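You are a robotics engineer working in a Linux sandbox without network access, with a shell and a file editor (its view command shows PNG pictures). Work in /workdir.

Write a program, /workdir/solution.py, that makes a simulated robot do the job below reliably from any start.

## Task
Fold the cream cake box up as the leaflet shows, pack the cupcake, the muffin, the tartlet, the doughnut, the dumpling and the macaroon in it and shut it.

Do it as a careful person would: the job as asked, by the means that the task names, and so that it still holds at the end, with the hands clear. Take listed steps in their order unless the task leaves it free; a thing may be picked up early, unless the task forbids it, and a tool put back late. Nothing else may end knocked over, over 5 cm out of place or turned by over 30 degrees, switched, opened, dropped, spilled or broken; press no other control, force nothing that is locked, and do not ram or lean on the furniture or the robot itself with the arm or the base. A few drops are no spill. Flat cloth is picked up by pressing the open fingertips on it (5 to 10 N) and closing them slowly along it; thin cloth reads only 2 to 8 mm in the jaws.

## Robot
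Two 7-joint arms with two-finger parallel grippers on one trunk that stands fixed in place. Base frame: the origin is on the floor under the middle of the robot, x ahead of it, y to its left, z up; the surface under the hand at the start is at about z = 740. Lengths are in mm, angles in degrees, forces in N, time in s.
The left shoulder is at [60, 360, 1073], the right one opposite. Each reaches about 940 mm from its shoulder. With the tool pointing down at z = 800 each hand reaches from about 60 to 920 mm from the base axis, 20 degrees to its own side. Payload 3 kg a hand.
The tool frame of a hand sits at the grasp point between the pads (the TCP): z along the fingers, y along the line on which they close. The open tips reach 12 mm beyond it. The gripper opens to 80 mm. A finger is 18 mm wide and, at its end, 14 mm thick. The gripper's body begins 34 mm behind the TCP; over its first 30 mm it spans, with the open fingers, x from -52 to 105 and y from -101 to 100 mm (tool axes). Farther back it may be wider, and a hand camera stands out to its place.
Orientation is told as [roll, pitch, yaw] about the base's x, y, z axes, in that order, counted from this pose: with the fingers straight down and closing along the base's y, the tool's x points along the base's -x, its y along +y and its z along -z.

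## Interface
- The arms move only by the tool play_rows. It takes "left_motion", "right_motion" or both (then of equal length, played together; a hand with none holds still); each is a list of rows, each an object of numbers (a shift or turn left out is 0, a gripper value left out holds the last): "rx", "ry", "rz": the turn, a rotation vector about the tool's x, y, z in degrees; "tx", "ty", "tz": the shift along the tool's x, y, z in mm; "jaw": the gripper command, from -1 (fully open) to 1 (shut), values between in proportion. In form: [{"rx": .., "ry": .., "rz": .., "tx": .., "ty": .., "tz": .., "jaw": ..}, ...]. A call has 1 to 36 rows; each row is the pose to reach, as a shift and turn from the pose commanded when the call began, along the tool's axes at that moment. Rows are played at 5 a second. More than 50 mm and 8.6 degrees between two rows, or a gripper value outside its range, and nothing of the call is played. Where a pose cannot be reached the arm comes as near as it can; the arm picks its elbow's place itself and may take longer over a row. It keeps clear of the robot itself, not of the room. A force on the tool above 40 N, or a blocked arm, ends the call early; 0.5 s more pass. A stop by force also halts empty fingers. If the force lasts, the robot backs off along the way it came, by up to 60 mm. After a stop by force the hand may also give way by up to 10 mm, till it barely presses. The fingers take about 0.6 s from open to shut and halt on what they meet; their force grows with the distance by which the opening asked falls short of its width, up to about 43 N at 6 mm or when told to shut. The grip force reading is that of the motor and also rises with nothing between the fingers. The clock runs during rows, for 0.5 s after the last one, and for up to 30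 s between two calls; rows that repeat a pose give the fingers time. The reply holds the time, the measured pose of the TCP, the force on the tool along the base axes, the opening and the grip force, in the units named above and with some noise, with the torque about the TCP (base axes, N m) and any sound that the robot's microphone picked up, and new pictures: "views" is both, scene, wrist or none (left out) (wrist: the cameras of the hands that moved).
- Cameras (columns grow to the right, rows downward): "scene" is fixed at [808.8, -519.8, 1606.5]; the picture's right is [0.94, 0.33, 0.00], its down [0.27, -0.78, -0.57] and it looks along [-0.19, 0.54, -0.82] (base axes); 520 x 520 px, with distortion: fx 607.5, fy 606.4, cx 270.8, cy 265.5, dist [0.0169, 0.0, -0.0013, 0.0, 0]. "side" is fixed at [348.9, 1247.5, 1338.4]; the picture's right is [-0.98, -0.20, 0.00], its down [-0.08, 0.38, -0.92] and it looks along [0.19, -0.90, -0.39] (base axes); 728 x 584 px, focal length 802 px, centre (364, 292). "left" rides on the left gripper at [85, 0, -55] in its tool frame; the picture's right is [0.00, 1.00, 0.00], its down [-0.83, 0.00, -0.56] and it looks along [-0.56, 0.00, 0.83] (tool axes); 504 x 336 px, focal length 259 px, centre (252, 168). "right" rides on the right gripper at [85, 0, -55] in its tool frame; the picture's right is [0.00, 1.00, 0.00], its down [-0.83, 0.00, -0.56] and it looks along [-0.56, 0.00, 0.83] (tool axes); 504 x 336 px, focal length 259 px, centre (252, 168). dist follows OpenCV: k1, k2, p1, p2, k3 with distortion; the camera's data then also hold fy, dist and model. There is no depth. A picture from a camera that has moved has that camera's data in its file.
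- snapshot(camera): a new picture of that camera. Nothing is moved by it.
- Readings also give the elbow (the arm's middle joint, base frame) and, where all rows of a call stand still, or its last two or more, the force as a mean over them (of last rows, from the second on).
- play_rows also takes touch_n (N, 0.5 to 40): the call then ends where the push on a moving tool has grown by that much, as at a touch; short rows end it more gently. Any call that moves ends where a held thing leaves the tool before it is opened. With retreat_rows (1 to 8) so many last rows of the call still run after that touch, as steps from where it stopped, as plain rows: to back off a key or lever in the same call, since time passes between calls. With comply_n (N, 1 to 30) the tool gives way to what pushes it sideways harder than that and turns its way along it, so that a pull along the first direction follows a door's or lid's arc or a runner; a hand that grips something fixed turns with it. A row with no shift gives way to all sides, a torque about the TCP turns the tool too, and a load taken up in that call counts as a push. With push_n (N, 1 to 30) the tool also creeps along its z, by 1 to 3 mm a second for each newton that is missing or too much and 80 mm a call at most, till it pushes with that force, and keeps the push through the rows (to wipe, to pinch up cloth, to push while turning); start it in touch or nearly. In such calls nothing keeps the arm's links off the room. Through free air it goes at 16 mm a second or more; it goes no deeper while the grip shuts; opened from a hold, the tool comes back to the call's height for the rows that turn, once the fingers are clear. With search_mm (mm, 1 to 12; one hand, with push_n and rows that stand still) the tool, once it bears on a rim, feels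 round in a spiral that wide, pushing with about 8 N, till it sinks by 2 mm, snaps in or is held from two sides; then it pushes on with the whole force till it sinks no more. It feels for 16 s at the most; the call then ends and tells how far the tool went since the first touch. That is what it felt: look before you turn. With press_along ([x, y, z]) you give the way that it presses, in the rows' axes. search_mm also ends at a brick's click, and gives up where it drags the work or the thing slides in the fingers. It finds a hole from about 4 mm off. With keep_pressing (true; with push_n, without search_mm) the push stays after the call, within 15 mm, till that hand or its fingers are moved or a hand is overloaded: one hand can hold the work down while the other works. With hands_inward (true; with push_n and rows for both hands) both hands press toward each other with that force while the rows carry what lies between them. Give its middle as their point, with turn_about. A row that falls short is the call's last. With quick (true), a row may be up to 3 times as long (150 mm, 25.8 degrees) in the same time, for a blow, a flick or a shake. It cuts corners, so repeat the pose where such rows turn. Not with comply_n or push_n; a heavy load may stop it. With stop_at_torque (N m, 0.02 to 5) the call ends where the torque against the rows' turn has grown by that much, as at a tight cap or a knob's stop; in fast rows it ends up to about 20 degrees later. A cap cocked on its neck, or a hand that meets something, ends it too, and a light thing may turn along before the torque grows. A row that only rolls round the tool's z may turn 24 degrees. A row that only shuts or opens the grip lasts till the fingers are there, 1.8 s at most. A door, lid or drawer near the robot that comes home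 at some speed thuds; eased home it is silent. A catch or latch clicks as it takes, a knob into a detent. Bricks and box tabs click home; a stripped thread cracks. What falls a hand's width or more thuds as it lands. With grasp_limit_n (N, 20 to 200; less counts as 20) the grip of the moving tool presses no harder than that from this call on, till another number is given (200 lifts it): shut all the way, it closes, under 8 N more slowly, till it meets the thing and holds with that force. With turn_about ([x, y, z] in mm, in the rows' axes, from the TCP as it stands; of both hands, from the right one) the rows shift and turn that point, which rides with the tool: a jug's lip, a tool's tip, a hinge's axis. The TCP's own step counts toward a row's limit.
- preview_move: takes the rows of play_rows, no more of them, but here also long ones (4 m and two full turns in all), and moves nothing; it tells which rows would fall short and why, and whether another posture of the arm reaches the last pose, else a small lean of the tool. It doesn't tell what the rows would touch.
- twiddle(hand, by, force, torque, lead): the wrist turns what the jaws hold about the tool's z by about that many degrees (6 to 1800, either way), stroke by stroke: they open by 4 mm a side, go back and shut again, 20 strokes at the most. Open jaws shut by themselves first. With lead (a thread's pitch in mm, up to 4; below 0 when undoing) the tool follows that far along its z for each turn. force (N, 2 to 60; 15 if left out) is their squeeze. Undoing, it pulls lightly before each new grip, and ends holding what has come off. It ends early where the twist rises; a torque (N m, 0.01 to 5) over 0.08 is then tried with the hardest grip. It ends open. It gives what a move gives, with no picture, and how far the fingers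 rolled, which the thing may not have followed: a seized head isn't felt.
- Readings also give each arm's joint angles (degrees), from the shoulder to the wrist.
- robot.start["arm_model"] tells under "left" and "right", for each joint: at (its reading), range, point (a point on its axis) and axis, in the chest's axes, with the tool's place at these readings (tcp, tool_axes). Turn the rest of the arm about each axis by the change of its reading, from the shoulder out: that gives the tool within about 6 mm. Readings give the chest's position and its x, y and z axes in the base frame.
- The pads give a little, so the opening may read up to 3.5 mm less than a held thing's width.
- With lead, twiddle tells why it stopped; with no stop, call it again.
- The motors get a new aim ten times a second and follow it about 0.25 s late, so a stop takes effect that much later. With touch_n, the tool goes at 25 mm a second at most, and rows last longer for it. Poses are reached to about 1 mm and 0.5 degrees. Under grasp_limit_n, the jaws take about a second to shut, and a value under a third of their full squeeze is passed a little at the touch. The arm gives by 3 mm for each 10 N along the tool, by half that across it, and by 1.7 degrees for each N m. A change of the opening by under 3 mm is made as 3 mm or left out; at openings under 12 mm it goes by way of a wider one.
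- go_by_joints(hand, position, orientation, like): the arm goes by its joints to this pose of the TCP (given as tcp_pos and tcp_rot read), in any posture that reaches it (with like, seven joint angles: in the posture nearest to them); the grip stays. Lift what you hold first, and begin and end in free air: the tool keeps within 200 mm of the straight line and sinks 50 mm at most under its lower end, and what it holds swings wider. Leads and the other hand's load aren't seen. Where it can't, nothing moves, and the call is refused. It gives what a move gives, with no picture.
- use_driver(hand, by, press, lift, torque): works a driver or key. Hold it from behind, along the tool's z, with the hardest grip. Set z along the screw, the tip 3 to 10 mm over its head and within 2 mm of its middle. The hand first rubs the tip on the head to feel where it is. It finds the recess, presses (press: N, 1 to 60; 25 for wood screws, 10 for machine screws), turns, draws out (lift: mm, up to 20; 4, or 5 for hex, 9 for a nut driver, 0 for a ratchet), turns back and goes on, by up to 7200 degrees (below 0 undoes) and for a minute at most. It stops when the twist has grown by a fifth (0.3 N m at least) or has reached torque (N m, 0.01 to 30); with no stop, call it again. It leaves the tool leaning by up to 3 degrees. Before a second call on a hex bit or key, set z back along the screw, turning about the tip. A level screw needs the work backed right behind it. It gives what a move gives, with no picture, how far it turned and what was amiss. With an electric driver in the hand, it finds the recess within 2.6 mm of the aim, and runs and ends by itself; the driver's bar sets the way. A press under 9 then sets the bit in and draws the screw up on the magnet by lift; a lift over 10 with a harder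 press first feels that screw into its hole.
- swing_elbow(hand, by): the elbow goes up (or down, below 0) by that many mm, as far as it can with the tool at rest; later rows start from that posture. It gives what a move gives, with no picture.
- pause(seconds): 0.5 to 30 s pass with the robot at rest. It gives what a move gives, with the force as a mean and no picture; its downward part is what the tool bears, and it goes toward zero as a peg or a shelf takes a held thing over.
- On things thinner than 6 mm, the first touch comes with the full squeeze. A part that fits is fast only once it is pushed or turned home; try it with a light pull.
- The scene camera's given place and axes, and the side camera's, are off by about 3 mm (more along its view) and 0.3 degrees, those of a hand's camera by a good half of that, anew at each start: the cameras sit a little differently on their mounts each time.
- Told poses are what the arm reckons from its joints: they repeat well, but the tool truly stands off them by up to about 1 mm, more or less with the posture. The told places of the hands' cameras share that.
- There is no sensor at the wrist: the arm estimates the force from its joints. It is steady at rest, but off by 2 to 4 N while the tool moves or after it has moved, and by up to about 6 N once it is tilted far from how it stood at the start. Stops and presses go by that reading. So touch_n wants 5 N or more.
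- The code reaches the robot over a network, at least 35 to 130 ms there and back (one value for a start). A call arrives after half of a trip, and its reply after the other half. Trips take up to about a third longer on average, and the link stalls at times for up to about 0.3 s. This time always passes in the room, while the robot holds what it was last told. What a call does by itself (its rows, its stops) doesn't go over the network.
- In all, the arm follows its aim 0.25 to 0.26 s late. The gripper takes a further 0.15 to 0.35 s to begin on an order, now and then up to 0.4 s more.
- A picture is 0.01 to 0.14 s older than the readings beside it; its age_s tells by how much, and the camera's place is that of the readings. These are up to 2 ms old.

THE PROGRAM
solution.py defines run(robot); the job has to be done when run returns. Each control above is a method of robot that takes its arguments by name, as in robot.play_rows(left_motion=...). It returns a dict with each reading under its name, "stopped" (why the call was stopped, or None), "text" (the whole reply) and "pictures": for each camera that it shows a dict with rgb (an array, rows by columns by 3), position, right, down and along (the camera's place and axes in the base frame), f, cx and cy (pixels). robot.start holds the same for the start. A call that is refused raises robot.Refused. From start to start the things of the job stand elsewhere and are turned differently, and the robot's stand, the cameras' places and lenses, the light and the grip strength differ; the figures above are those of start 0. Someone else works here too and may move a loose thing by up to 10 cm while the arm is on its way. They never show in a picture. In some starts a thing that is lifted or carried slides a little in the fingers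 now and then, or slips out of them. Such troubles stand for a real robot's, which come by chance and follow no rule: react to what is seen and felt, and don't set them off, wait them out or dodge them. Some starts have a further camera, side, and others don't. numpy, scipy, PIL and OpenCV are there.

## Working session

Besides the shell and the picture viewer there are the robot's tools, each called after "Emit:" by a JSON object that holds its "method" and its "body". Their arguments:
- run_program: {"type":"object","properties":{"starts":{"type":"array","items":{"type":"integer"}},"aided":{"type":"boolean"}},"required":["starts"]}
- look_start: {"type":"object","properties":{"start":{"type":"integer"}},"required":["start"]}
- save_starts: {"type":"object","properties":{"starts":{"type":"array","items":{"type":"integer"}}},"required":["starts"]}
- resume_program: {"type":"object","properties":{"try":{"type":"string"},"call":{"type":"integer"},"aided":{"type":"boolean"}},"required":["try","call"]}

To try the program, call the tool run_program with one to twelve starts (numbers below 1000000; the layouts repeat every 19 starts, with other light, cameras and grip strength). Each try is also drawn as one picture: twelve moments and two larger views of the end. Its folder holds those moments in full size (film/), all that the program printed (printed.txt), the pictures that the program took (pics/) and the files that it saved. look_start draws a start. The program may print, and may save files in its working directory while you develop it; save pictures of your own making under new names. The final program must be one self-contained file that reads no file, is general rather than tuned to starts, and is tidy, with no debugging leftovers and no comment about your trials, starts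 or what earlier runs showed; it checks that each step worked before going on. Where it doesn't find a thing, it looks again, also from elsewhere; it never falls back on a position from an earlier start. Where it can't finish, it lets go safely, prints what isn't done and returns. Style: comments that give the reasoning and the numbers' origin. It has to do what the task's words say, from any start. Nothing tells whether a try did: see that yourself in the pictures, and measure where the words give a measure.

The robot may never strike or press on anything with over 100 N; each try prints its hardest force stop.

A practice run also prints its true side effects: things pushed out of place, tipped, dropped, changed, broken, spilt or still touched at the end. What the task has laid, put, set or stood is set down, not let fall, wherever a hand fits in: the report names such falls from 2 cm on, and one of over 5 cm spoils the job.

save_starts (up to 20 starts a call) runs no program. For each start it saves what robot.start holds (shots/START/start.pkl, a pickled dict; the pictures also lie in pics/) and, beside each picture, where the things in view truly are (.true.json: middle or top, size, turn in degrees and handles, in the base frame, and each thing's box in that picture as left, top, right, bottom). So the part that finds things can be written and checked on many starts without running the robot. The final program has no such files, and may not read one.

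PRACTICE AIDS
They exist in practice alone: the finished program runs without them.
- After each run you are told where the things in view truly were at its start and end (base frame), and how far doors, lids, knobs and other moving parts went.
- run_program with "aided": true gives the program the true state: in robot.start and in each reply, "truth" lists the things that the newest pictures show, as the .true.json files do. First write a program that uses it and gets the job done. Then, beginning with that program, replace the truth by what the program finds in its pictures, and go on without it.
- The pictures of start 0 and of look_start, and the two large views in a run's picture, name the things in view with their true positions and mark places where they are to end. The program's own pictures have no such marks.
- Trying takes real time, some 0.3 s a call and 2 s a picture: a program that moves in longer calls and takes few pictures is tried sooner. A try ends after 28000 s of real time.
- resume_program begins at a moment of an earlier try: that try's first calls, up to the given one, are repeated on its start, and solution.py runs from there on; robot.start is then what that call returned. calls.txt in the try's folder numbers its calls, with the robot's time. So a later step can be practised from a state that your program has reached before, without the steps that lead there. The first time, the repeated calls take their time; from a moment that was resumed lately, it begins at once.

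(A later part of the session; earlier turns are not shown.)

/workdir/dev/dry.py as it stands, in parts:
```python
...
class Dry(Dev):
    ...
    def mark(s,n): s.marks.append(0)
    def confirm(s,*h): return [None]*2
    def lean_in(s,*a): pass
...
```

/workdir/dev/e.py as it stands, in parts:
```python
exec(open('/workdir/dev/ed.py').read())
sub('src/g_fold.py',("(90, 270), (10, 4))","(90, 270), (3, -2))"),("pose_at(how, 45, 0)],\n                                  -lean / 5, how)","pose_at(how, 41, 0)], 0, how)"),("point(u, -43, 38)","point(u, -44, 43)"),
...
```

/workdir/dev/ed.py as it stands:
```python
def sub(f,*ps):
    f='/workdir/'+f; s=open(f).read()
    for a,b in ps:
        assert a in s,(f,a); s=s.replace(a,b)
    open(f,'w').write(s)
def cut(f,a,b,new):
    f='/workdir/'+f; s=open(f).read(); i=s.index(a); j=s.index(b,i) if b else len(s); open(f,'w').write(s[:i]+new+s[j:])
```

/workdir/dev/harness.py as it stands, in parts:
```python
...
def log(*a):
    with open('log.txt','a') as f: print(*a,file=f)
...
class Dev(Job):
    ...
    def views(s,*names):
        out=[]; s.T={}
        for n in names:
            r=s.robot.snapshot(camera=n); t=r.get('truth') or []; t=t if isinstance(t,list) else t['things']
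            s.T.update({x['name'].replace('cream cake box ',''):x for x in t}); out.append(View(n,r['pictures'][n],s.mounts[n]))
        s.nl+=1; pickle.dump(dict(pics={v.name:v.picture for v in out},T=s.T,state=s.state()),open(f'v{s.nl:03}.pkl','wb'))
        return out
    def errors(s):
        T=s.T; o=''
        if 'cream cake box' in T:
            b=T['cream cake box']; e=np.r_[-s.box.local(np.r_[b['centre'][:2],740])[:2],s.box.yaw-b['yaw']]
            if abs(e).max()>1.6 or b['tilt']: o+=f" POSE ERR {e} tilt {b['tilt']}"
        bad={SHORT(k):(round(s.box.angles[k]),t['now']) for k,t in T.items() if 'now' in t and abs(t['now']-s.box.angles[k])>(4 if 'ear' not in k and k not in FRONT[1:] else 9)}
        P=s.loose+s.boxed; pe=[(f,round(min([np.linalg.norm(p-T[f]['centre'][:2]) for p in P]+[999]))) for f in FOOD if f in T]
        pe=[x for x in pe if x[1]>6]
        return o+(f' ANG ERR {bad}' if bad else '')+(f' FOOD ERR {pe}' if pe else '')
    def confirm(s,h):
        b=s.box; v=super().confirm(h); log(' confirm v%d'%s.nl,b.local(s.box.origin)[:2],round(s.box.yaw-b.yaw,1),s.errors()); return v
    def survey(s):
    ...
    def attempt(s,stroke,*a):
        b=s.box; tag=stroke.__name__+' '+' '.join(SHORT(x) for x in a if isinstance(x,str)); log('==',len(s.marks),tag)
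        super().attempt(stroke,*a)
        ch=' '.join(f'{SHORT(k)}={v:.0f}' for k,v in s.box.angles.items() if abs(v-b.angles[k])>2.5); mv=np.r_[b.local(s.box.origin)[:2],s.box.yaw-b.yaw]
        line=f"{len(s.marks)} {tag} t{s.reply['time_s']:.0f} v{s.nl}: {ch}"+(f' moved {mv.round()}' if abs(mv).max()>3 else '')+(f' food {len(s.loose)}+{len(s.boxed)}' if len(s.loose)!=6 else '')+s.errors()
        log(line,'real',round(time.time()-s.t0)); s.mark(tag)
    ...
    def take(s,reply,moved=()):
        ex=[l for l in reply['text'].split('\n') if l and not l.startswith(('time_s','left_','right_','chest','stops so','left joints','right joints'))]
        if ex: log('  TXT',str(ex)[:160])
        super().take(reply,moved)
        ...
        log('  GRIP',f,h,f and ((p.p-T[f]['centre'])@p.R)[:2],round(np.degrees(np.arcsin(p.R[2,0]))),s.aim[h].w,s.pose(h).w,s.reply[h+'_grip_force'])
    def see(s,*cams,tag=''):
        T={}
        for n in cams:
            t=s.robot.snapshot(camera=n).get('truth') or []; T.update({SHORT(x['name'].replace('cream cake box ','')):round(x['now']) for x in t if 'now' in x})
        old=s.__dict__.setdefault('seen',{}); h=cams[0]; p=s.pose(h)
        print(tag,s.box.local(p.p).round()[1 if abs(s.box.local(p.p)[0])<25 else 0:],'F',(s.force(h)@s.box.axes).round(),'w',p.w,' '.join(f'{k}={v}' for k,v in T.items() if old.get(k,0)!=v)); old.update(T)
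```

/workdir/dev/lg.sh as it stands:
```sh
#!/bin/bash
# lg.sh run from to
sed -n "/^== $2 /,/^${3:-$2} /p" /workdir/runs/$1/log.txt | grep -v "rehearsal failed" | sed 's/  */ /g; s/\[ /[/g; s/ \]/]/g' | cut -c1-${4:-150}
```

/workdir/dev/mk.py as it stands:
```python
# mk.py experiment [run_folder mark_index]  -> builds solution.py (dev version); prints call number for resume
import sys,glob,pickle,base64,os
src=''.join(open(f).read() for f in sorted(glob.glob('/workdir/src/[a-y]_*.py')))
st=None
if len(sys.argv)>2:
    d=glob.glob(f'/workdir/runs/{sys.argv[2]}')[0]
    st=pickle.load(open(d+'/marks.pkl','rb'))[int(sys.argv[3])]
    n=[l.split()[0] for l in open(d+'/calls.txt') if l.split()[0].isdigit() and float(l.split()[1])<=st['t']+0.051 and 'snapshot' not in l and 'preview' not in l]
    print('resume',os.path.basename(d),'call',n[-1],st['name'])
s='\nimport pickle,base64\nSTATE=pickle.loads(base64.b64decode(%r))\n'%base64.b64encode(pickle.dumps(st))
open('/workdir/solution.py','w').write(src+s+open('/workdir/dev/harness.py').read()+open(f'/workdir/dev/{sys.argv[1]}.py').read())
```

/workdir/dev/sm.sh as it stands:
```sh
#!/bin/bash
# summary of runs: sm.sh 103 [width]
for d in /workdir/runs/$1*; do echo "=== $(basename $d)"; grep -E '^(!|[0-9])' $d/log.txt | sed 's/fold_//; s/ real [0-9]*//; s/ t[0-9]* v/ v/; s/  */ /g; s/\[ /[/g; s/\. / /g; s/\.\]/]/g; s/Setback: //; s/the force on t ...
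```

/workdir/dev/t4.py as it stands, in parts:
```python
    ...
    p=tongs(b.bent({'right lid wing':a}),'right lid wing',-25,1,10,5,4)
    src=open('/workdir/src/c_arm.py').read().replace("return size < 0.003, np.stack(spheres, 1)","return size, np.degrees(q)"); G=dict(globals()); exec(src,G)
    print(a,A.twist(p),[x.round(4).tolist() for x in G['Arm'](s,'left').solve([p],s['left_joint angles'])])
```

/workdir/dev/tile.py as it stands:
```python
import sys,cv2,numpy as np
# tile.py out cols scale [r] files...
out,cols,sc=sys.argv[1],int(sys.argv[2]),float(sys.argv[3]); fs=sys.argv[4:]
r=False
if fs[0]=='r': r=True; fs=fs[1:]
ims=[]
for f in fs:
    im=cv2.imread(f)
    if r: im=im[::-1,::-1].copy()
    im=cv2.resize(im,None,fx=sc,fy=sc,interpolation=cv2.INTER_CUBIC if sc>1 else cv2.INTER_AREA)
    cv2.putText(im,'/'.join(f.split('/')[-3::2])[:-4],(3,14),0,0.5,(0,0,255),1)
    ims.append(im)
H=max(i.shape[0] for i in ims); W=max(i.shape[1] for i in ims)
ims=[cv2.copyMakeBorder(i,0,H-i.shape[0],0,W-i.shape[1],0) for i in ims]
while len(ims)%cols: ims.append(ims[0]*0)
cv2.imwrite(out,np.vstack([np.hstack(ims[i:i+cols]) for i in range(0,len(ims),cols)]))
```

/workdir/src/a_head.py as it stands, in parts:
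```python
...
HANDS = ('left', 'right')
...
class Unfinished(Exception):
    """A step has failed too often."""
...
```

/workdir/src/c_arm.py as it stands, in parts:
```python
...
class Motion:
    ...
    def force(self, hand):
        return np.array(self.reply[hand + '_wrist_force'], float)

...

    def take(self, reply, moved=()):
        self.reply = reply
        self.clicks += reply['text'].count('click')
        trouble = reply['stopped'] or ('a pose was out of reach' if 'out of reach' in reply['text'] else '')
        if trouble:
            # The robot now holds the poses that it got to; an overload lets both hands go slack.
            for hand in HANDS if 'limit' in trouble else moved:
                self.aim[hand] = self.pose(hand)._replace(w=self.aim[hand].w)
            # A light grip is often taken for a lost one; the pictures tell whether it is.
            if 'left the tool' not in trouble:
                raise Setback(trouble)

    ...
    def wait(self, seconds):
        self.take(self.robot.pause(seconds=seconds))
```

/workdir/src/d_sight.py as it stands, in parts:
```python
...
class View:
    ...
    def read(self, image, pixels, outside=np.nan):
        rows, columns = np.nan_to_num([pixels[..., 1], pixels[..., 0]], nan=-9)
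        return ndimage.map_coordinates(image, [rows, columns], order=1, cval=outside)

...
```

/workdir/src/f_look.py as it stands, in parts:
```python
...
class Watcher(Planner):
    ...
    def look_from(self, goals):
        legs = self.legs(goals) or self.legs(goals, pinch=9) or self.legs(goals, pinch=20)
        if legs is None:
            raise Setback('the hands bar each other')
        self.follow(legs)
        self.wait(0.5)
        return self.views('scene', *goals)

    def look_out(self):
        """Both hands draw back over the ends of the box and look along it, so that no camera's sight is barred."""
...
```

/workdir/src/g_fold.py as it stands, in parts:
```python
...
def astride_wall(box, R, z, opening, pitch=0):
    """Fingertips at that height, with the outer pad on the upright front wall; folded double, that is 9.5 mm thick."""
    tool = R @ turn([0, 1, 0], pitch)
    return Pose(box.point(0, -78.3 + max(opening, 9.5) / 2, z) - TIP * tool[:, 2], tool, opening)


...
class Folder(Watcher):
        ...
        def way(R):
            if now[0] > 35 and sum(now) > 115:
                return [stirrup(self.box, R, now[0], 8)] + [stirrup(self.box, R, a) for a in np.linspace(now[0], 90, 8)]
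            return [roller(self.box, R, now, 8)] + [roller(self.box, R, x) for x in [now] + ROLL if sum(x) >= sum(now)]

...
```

```bash
cd /workdir; dev/lg.sh 103_start0 12 15 130; dev/lg.sh 103_start1 16 16 130 | head -9;  dev/lg.sh 103_start2 16 17 130; dev/lg.sh 103_start3 17 17 130
```

```text
== 12 fold_front 
 l 485.7 [2.6 55.5 28.7] e [0.2 -0.3 -0.1] F [-0.3 1. 1.6] w 0.0 32.1 | oF [-0.5 0.2 2.]
 l 492.4 [2.5 55.9 16.9] e [2.3 -0.4 6.8] F [3.6 2.5 19.7] w 0.0 32.4 | oF [-0. -1.7 2.3]
 l 493.3 [2.4 55.9 16.9] e [3. -0.7 9.3] F [4.3 1.1 24.] w 0.0 32.1 | oF [-0. -1.7 2.4]
 confirm v25 [-0. 1.1] -0.2 
 PAIR ('right', 180, 0) [1. -136. 74.] hold ('left', -60, -17) (0, 60) 2.7 s cpu
 r 496.7 [-0. -135.4 14.6] e [-0. -0.1 1.6] F [-0.7 -1.8 7.7] w 76.2 0.3 | oF [3.9 1.1 23.6]
 r 498.2 [0.5 -129.6 14.3] e [0.5 -2.4 0.5] F [-3. -8.5 6.4] w 76.8 3.2 | oF [3.6 1.4 24.2]
 r 499.4 [0.7 -128.8 13.9] e [1.8 -6.5 -0.9] F [-1. -16.7 6.1] w 77.8 6.9 | oF [3.9 13.6 27.7]
 l 499.4 [1.9 54.7 16.8] e [3.6 4.9 9.9] F [3.9 13.6 27.7] w 0.0 32.2 | oF [-1. -16.7 6.1]
 r 502.5 [-1.1 -90.5 79.4] e [0. 0.1 -0.9] F [-0.8 -4.1 2.2] w 76.2 0.0 | oF [2.6 11.5 27.8]
 l 507.6 [1.1 52.9 17.] e [1.9 -2.6 9.4] F [2.4 -0.2 24.3] w 0.0 31.6 | oF [0.3 -0.2 2.1]
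 l 510.4 [1.3 52.9 24.4] e [0.3 -0.1 -0.6] F [-0.2 3.3 -0.1] w 0.0 32.0 | oF [-0.6 -0.5 2.4]
12 fold_front t519 v26: FW=6 WT=-6 ANG ERR {'WT': (-6, 4.6), 'FW': (6, 0.2)} real 541
== 13 fold_front 
 l 526.1 [3. 55.8 28.] e [0.6 0.1 -0.8] F [0.1 0.5 2.6] w 0.0 34.1 | oF [-0.4 0.4 1.3]
 l 532.8 [2.5 55.5 17.1] e [2.3 -0.9 7.] F [1.5 1. 21.1] w 0.0 33.2 | oF [1.4 -1.4 1.8]
 l 533.6 [2.4 55.6 17.] e [2.8 -0.9 8.8] F [4.8 -0.6 24.8] w 0.0 33.4 | oF [1.5 -1.3 1.8]
 confirm v27 [1.2 1.] -0.1 ANG ERR {'WT': (-6, 4.6), 'FW': (6, 0.2)}
 PAIR ('right', 180, 0) [-1. -136. 74.] hold ('left', -60, -17) (0, 60) 2.9 s cpu
 r 536.7 [-0. -135.5 15.8] e [-0. -0.5 -0.2] F [0.3 -0.5 2.4] w 76.2 0.0 | oF [4.1 0. 25.4]
 r 538.3 [0.3 -129.4 14.6] e [0.3 -2.4 -0.4] F [-1.3 -7.5 2.6] w 76.5 2.7 | oF [4. 0.2 24.9]
 r 539.4 [0.5 -128.7 14.2] e [1.8 -7.2 -1.9] F [0.3 -16.8 2.3] w 77.8 7.1 | oF [3.3 13.9 27.5]
 l 539.4 [0.9 54.6 16.9] e [3.3 5.3 8.9] F [3.3 13.9 27.5] w 0.0 33.8 | oF [0.3 -16.8 2.3]
 r 542.6 [-0.1 -92.5 78.4] e [1.1 -2.4 -0.2] F [2.3 -5.3 3.5] w 76.5 2.2 | oF [3. 12.8 27.3]
 l 547.9 [0.5 53.7 16.8] e [2.2 -2. 8.6] F [1.8 0.3 25.9] w 0.0 33.6 | oF [-1.7 1.7 1.3]
 l 550.6 [0.6 53.7 23.9] e [0.1 0. -0.9] F [-0.3 1.6 0.5] w 0.0 33.8 | oF [-1.4 2.3 2.]
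13 fold_front t560 v28: FW=16 WT=2 IW=4 ANG ERR {'WT': (2, 14.7), 'FW': (16, 10.2)} real 580
== 14 fold_front 
 l 566.0 [0.2 100.1 27.6] e [0.2 -0.1 -1.2] F [-0. 1.2 1.] w 0.0 33.4 | oF [-1.1 1. 2.1]
 l 572.9 [0.4 99.8 17.] e [2.7 -0.8 6.9] F [1.3 0.2 17.6] w 0.0 33.9 | oF [-0.5 0.3 3.4]
 l 573.8 [0.4 99.8 16.9] e [3.9 -1. 10.4] F [2.5 1.3 24.5] w 0.0 33.2 | oF [-0.4 0.3 3.4]
 confirm v29 [1. 1.2] 0.1 ANG ERR {'WT': (2, 14.7), 'FW': (16, 10.0)}
 PAIR ('right', 180, 0) [-1. -200. 74.] hold ('left', -90, -17) (0, 105) 2.8 s cpu
 r 575.4 [-0.4 -199.4 32.7] e [-0.4 -0.6 -0.8] F [-1.3 0.6 2.4] w 27.8 0.1 | oF [2.3 0.8 24.5]
 r 579.3 [0.5 -65.5 61.6] e [0.5 1.2 2.6] F [0.7 0.8 7.3] w 27.8 0.8 | oF [2.2 0.9 25.1]
 TXT ["stopped in row 8 (right hand): the force on the tool changed by as much as was asked; the commanded pose now lies on the ro
 r 581.6 [1. -62.1 57.] e [1. 2.2 38.] F [-0.3 0.1 5.8] w 28.2 0.7 | oF [-1.7 3.3 7.2]
! Setback: stopped in row 8 (right hand): the force on the tool changed by as much as was asked; the commanded pose now lies on th
 l 583.1 [4.8 98.4 34.9] e [4. -1.2 9.7] F [-0.4 2.6 2.] w 0.0 33.0 | oF [-0.8 0.6 5.2]
14 fold_front t592 v30: FW=47 WT=22 IW=36 moved [-0. 50. -0.] ANG ERR {'IW': (36, 1.4), 'WT': (22, 50.4)} real 615
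== 15 fold_front 
 l 599.4 [4.4 99.6 38.5] e [4.4 -0.6 9.7] F [-1.9 1.7 2.7] w 0.0 33.0 | oF [-1.6 -1.6 1.8]
 l 606.3 [2.2 99.8 20.] e [4.5 -0.5 9.9] F [0.5 0.7 0.1] w 0.0 33.0 | oF [-0.4 -1.9 2.6]
! Setback: the card is not pinned
 l 607.8 [6.4 99. 37.5] e [4.1 -0.8 9.5] F [-0.2 1.1 1.7] w 0.0 33.5 | oF [-0.4 -2.1 2.5]
15 fold_front t616 v31: ANG ERR {'IW': (36, 1.4), 'WT': (22, 50.4), 'LFE': (74, 83.0)} real 634
== 16 fold_front 
 l 630.4 [-0.4 99.1 27.8] e [-0.4 -1.1 -1.] F [1.1 2.5 -2.2] w 0.0 25.8 | oF [1.7 1.1 -0.4]
 l 637.1 [-0.1 99.5 16.9] e [2.2 -1. 6.8] F [2.2 1.8 17.] w 0.0 25.8 | oF [1.7 0.2 0.5]
 l 638.2 [-0.2 99.5 16.8] e [3.4 -1.2 10.7] F [3.9 2.4 23.7] w 0.0 25.5 | oF [1.7 0.2 0.5]
 confirm v33 [1.4 -0.5] 0.2 POSE ERR [0.4 -2.1 0.] tilt 0 ANG ERR {'WT': (1, 13.0), 'FW': (18, 12.0)}
 PAIR ('right', 180, 0) [-2. -198. 74.] hold ('left', -90, -17) (0, 105) 2.2 s cpu
 r 639.8 [-0.4 -199.1 33.5] e [-0.4 -0.3 -0.3] F [2.4 0.2 0.3] w 28.2 0.1 | oF [3.8 2.3 24.]
 r 643.7 [0.8 -65.8 62.3] e [0.8 0.9 3.3] F [1.6 0.4 6.8] w 28.2 0.2 | oF [4. 2.1 23.4]
 r 648.4 [0.1 -62.4 19.1] e [0.1 1.9 0.1] F [2.8 3.7 0.6] w 28.5 2.8 | oF [3.9 2.2 23.6]
== 16 fold_front 
 l 677.2 [-73. 100.2 25.9] e [-3. 0.1 -2.9] F [1.8 -0.1 -0.2] w 0.0 26.6 | oF [-1.4 -0.4 0.5]
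 l 684.1 [-73.4 100.4 17.1] e [-1.1 -0.1 7.] F [3.3 -1.6 31.8] w 0.0 26.6 | oF [0. 0.6 0.7]
 l 684.9 [-73.3 100.4 17.1] e [-1.3 -0. 6.] F [0. -1.6 29.6] w 0.0 26.8 | oF [0. 0.6 0.8]
 confirm v33 [0.3 0.8] 0.0 POSE ERR [2.4 -0. -0.1] tilt 0 ANG ERR {'IW': (14, 0.7), 'WT': (22, 34.4)} FOOD ERR [('cupcake', 54), (
 PAIR ('right', 180, 0) [-0. -188. 74.] hold ('left', -90, -17) (-70, 105) 2.7 s cpu
 TXT ['right hand out of reach, approached as far as the arm can: row 13 (row 13: the arm would meet the other arm; short by 5.0 m
! Setback: a pose was out of reach
 l 690.8 [-77.2 100. 22.2] e [-3.7 0.3 -2.9] F [0.9 0.6 -1.3] w 0.0 26.8 | oF [-1.3 -1.2 3.]
16 fold_front t700 v34: FW=38 WT=46 IW=-7 moved [1. 78. -1.] ANG ERR {'WT': (46, 35.8)} FOOD ERR [('cupcake', 8), ('tartlet', 14)]
== 17 fold_front 
 l 711.5 [-73.6 104.5 27.] e [-3.6 -0.2 -2.6] F [1.4 0.9 -0.5] w 0.0 26.6 | oF [-1.3 -0.7 -0.4]
 l 718.3 [-73.5 104.9 18.] e [-1.2 0.4 7.1] F [0.6 -0.2 32.] w 0.0 26.8 | oF [-0.7 0.2 0.8]
 l 719.1 [-73.5 104.9 18.] e [-1.6 0.4 6.] F [-0.6 -0.9 29.] w 0.0 26.6 | oF [-0.4 0.2 0.9]
 confirm v35 [-0.6 -0.9] -0.4 ANG ERR {'WT': (46, 35.8)} FOOD ERR [('cupcake', 8), ('tartlet', 14)]
 PAIR ('right', 180, 0) [2. -156. 94.] hold ('left', 90, 35) (-70, 105) 2.8 s cpu
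 r 723.3 [1.5 -68.2 63.6] e [1.5 -1.5 4.6] F [-0.4 -12.3 11.2] w 26.0 0.0 | oF [0.3 1. 27.1]
 TXT ['stopped in row 7 (right hand): the force on the tool passed its limit at 43 N (the readings are from after the stop); the c
 r 725.2 [3.9 -64.4 64.1] e [3.9 -0.1 45.1] F [-0.8 -1.8 5.7] w 27.5 0.0 | oF [1. 3.2 3.1]
! Setback: stopped in row 7 (right hand): the force on the tool passed its limit at 43 N
 l 726.4 [-73.7 107.6 24.3] e [-0.6 -0.8 -2.] F [1.2 0.7 -3.3] w 0.0 26.4 | oF [-0.8 0.5 6.1]
17 fold_front t739 v36: FW=47 WT=49 IW=-2 moved [2. 61. 1.] POSE ERR [1.6 -1.5 -0.3] tilt 0 FOOD ERR [('cupcake', 11), ('tartlet',
== 17 fold_front 
 l 676.9 [-70.5 104.4 26.6] e [-0.5 -0.6 -0.2] F [-0.9 -1.1 0.9] w 0.0 28.4 | oF [0.1 -0.3 -0.5]
 l 683.5 [-70.5 104.7 15.1] e [1.8 -0.1 7.1] F [-3.7 -0.4 14.8] w 0.0 29.2 | oF [0.2 0. -0.2]
 l 684.7 [-70.6 104.7 15.] e [3.5 0.1 12.5] F [-2.7 0.1 24.4] w 0.0 28.8 | oF [0.1 -0.1 -0.3]
 confirm v35 [1. -1.3] 0.0 ANG ERR {'FW': (17, 12.2)} FOOD ERR [('dumpling', 88), ('macaroon', 7)]
 PAIR ('right', 180, 0) [-1. -197. 74.] hold ('left', -60, 0) (-70, 105) 2.9 s cpu
 r 686.4 [-0.7 -199.5 33.2] e [-0.7 -0.8 -0.8] F [-0.8 -0.1 0.4] w 28.1 0.1 | oF [-3.1 0.1 24.8]
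 r 690.4 [0.7 -66.3 63.3] e [0.7 0.5 4.3] F [-0.4 0.6 6.3] w 28.1 0.3 | oF [-3.4 -0.4 27.]
 TXT ["stopped in row 10 (right hand): the force on the tool changed by as much as was asked; the commanded pose now lies on the r
! Setback: stopped in row 10 (right hand): the force on the tool changed by as much as was asked; the commanded pose now lies on t
 l 694.7 [-66.8 106.5 35.] e [3.9 0.2 11.8] F [-0.5 0.2 0.2] w 0.0 28.8 | oF [-1.6 -0.2 3.1]
17 fold_front t703 v36: FW=47 WT=31 IW=26 moved [2. 58. -1.] ANG ERR {'IW': (26, 1.5), 'WT': (31, 48.3), 'RFE': (147, 80.8)} FOOD 
```

```bash
cd /workdir && grep -h "changed by as much" runs/103_start0/log.txt | tail -1; python3 - <<'E'
exec(open('/workdir/dev/ed.py').read())
sub('dev/harness.py',("def confirm(s,h):","def confirm(s,*h):"),("super().confirm(h)","super().confirm(*h)"),("abs(e).max()>1.6 or","abs(e).max()>2.8 or"),("if x[1]>6]","if x[1]>15]"),("str(ex)[:160]","str(ex)[:400]"))
sub('src/c_arm.py',('''            # The robot now holds the poses that it got to; an overload lets both hands go slack.
            for hand in HANDS if 'limit' in trouble else moved:
                self.aim[hand] = self.pose(hand)._replace(w=self.aim[hand].w)
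''','''            # The robot now holds the poses that it got to; an overload also lets the other hand go slack.
            for hand in HANDS:
                if hand in moved or np.linalg.norm(self.force(hand)) < 14:
                    self.reckon_anew(hand)
'''),('''    def take(self, reply''','''    def reckon_anew(self, hand):
        """An unloaded hand stands within about a millimetre and half a degree of what is commanded."""
        aim, pose = self.aim[hand], self.pose(hand)
        if np.linalg.norm(pose.p - aim.p) > 1.7 or abs(pose.R - aim.R).max() > 0.015:
            self.aim[hand] = pose._replace(w=aim.w)

    def take(self, reply'''))
sub('src/f_look.py',('''        self.wait(0.5)
        return self.views('scene', *goals)''','''        self.wait(0.5)
        for hand in goals:
            self.reckon_anew(hand)
        return self.views('scene', *goals)'''))
sub('dev/harness.py',("    def see(s,","""    def reckon_anew(s,h):
        a=s.aim[h]; super().reckon_anew(h)
        if a is not s.aim[h]: log('  RECKON',h,s.aim[h].p-a.p,round(57*abs(s.aim[h].R-a.R).max(),1))
    def see(s,"""))
E
cat > dev/y3.py <<'E'
class X(Dev):
    def move(s,h,way,step=45,**k):
        if len(way)>8 and step==14:
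            for i in range(0,len(way),2):
                super().move(h,way[i:i+2],step); s.see(h,'scene','left','side') if 0 else s.see(h,'scene','left')
        elif k.get('touch_n')==25:
            R=way[0].R
            for z in (44,41,38,35,31,27):
                super().move(h,[astride_wall(s.box,R,z,28)],2); s.see(h,'scene','left',tag=z)
                if s.force(h)[2]>24: break
            raise Unfinished('x')
        else: super().move(h,way,step,**k)
def run(robot):
    d=X(robot)
    try: d.attempt(d.fold_front)
    except Unfinished: pass
E
python3 dev/mk.py y3 103_start0 13
```

```text
! Setback: stopped in row 8 (right hand): the force on the tool changed by as much as was asked; the commanded pose now lies on the row's line, as far along as the tool got
resume 103_start0 call 386 fold_front 
```

Emit:
{"method": "resume_program", "body": {"try": "103_start0", "call": 386, "aided": true}}

```text
start 0: the program ran to its end; ended at 590 s after 61 calls; force stops 0; side effects: order box front is still touched; order box inner is still touched; order box back is still touched; picture: runs/104_start0/film.png
truly, at the start (base frame, mm): cream cake box middle [572.0, 117.0, 741.0], turned 1.0 degrees; cupcake middle [590.0, -228.0, 754.0], turned -3.0 degrees; cream cake box inside top [572.0, 119.0, 743.0], turned 1.0 degrees; muffin middle [720.0, -254.0, 755.0], turned -153.0 degrees; tartlet middle [611.0, -96.0, 752.0], turned 5.0 degrees; doughnut middle [448.0, -168.0, 754.0], turned 89.0 degrees; dumpling middle [528.0, -154.0, 755.0], turned -11.0 degrees; macaroon middle [733.0, -76.0, 755.0], turned 81.0 degrees; cream cake box left side middle [452.0, 115.0, 741.0], turned to 0.0 degrees (shut 90.0, open 0.0); cream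 cake box back wall middle [570.0, 215.0, 741.0], turned to -0.0 degrees (shut 90.0, open 0.0); cream cake box left back ear middle [450.0, 212.0, 741.0], turned to 0.0 degrees (shut 90.0, open 0.0); cream cake box front wall middle [574.0, 19.0, 741.0], turned to -0.0 degrees (shut 90.0, open 0.0); cream cake box left front ear middle [454.0, 14.0, 741.0], turned to -0.0 degrees (shut 90.0, open 0.0); cream cake box lid middle [569.0, 308.0, 741.0], turned to 0.0 degrees (shut 90.0, open 0.0); cream cake box left lid wing middle [458.0, 309.0, 741.0], turned to 0.0 degrees (shut 90.0, open 0.0); cream cake box wall top middle [575.0, -6.0, 741.0], turned to -0.0 degrees (shut 90.0, open 0.0)
truly, at the end (base frame, mm): cream cake box middle [557.0, 150.0, 741.0], turned -2.0 degrees; cupcake middle [590.0, -228.0, 754.0], turned -3.0 degrees; cream cake box inside top [557.0, 151.0, 743.0], turned -2.0 degrees; muffin middle [720.0, -254.0, 755.0], turned -153.0 degrees; tartlet middle [611.0, -96.0, 752.0], turned 5.0 degrees; doughnut middle [448.0, -168.0, 754.0], turned 89.0 degrees; dumpling middle [528.0, -154.0, 755.0], turned -11.0 degrees; macaroon middle [733.0, -76.0, 755.0], turned 81.0 degrees; cream cake box wall top middle [554.0, 77.0, 784.0], turned to 99.1 degrees (shut 90.0, open 0.0); cream cake box back wall middle [560.0, 248.0, 741.0], turned to -0.0 degrees (shut 90.0, open 0.0); cream cake box inner wall middle [555.0, 98.0, 772.0], turned to 23.3 degrees (shut 90.0, open 0.0); cream cake box front wall middle [554.0, 73.0, 763.0], turned to 90.6 degrees (shut 90.0, open 0.0); cream cake box right front ear middle [626.0, 74.0, 763.0], turned to 90.1 degrees (shut 90.0, open 0.0); cream cake box left back ear middle [485.0, 229.0, 762.0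], turned to 80.7 degrees (shut 90.0, open 0.0); cream cake box left front ear middle [483.0, 79.0, 763.0], turned to 90.1 degrees (shut 90.0, open 0.0); cream cake box right back ear middle [634.0, 224.0, 762.0], turned to 80.4 degrees (shut 90.0, open 0.0)
truly, parts that move: cream cake box left side turns from 90 (shut) to 0 (open) degrees: 0 at the start, 0 to 146.9 on the way, 80.7 at the end; cream cake box back wall turns from 90 (shut) to 0 (open) degrees: -0 at the start, -0.1 to 0.1 on the way, -0 at the end; cream cake box left back ear turns from 90 (shut) to 0 (open) degrees: 0 at the start, -29.1 to 140.7 on the way, 80.7 at the end; cream cake box front wall turns from 90 (shut) to 0 (open) degrees: -0 at the start, -0.1 to 91.1 on the way, 90.6 at the end; cream cake box left front ear turns from 90 (shut) to 0 (open) degrees: -0 at the start, -29.2 to 128.1 on the way, 90.1 at the end; cream cake box lid turns from 90 (shut) to 0 (open) degrees: 0 at the start, -0.1 to 0.1 on the way, 0 at the end; cream cake box left lid wing turns from 90 (shut) to 0 (open) degrees: 0 at the start, 0 to 0.1 on the way, 0.1 at the end; cream cake box wall top turns from 90 (shut) to 0 (open) degrees: -0 at the start, -0 to 99.1 on the way, 99.1 at the end
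```

```bash
cd /workdir && grep '^!' runs/104_start0/log.txt; cd runs/104_start0/pics; python3 /workdir/dev/tile.py /workdir/dev/a.png 3 1 $(ls *right.png | tail -7 | sed -n '1p;4p;7p') $(ls *scene.png | tail -1) $(ls *left.png | tail -1)
```

```text
!  [-192.   33.] F [-1. -2.  1.] w 27.8 WT=15 LBE=81 RBE=80 FW=10 RFE=74
!  [-178.   56.] F [-0. -5.  2.] w 27.5 IW=6 WT=25 FW=19
!  [-149.   72.] F [-1. -6.  4.] w 27.5 IW=13 WT=50 FW=25
!  [-126.   78.] F [ 1. -5.  1.] w 27.5 IW=12 WT=65 FW=37
!  [-100.   83.] F [ 3. -3.  2.] w 27.5 IW=9 WT=61 FW=62 RFE=81
!  [-77.  77.] F [-1. -3.  5.] w 27.8 WT=62 FW=81 RFE=95
!  [-66.  62.] F [-0.  1.  8.] w 27.8 WT=74 IW=13 FW=89 RFE=104 LFE=101
! 44 [-64.  59.] F [ 0. -1.  8.] w 27.8 WT=77 IW=12 FW=91 RFE=106 LFE=104
! 41 [-64.  57.] F [ 0.  1. 10.] w 27.8 WT=82 RFE=105 LFE=102
! 38 [-64.  56.] F [-1. -1. 14.] w 27.8 WT=84
! 35 [-65.  50.] F [-0. -1.  8.] w 27.8 WT=98 IW=11 RFE=92 LFE=92
! 31 [-64.  48.] F [-1. -3. 12.] w 27.8 WT=99 IW=15 RFE=91 LFE=91
! 27 [-64.  44.] F [-0. -3. 13.] w 28.2 IW=23 RFE=90 LFE=90
```

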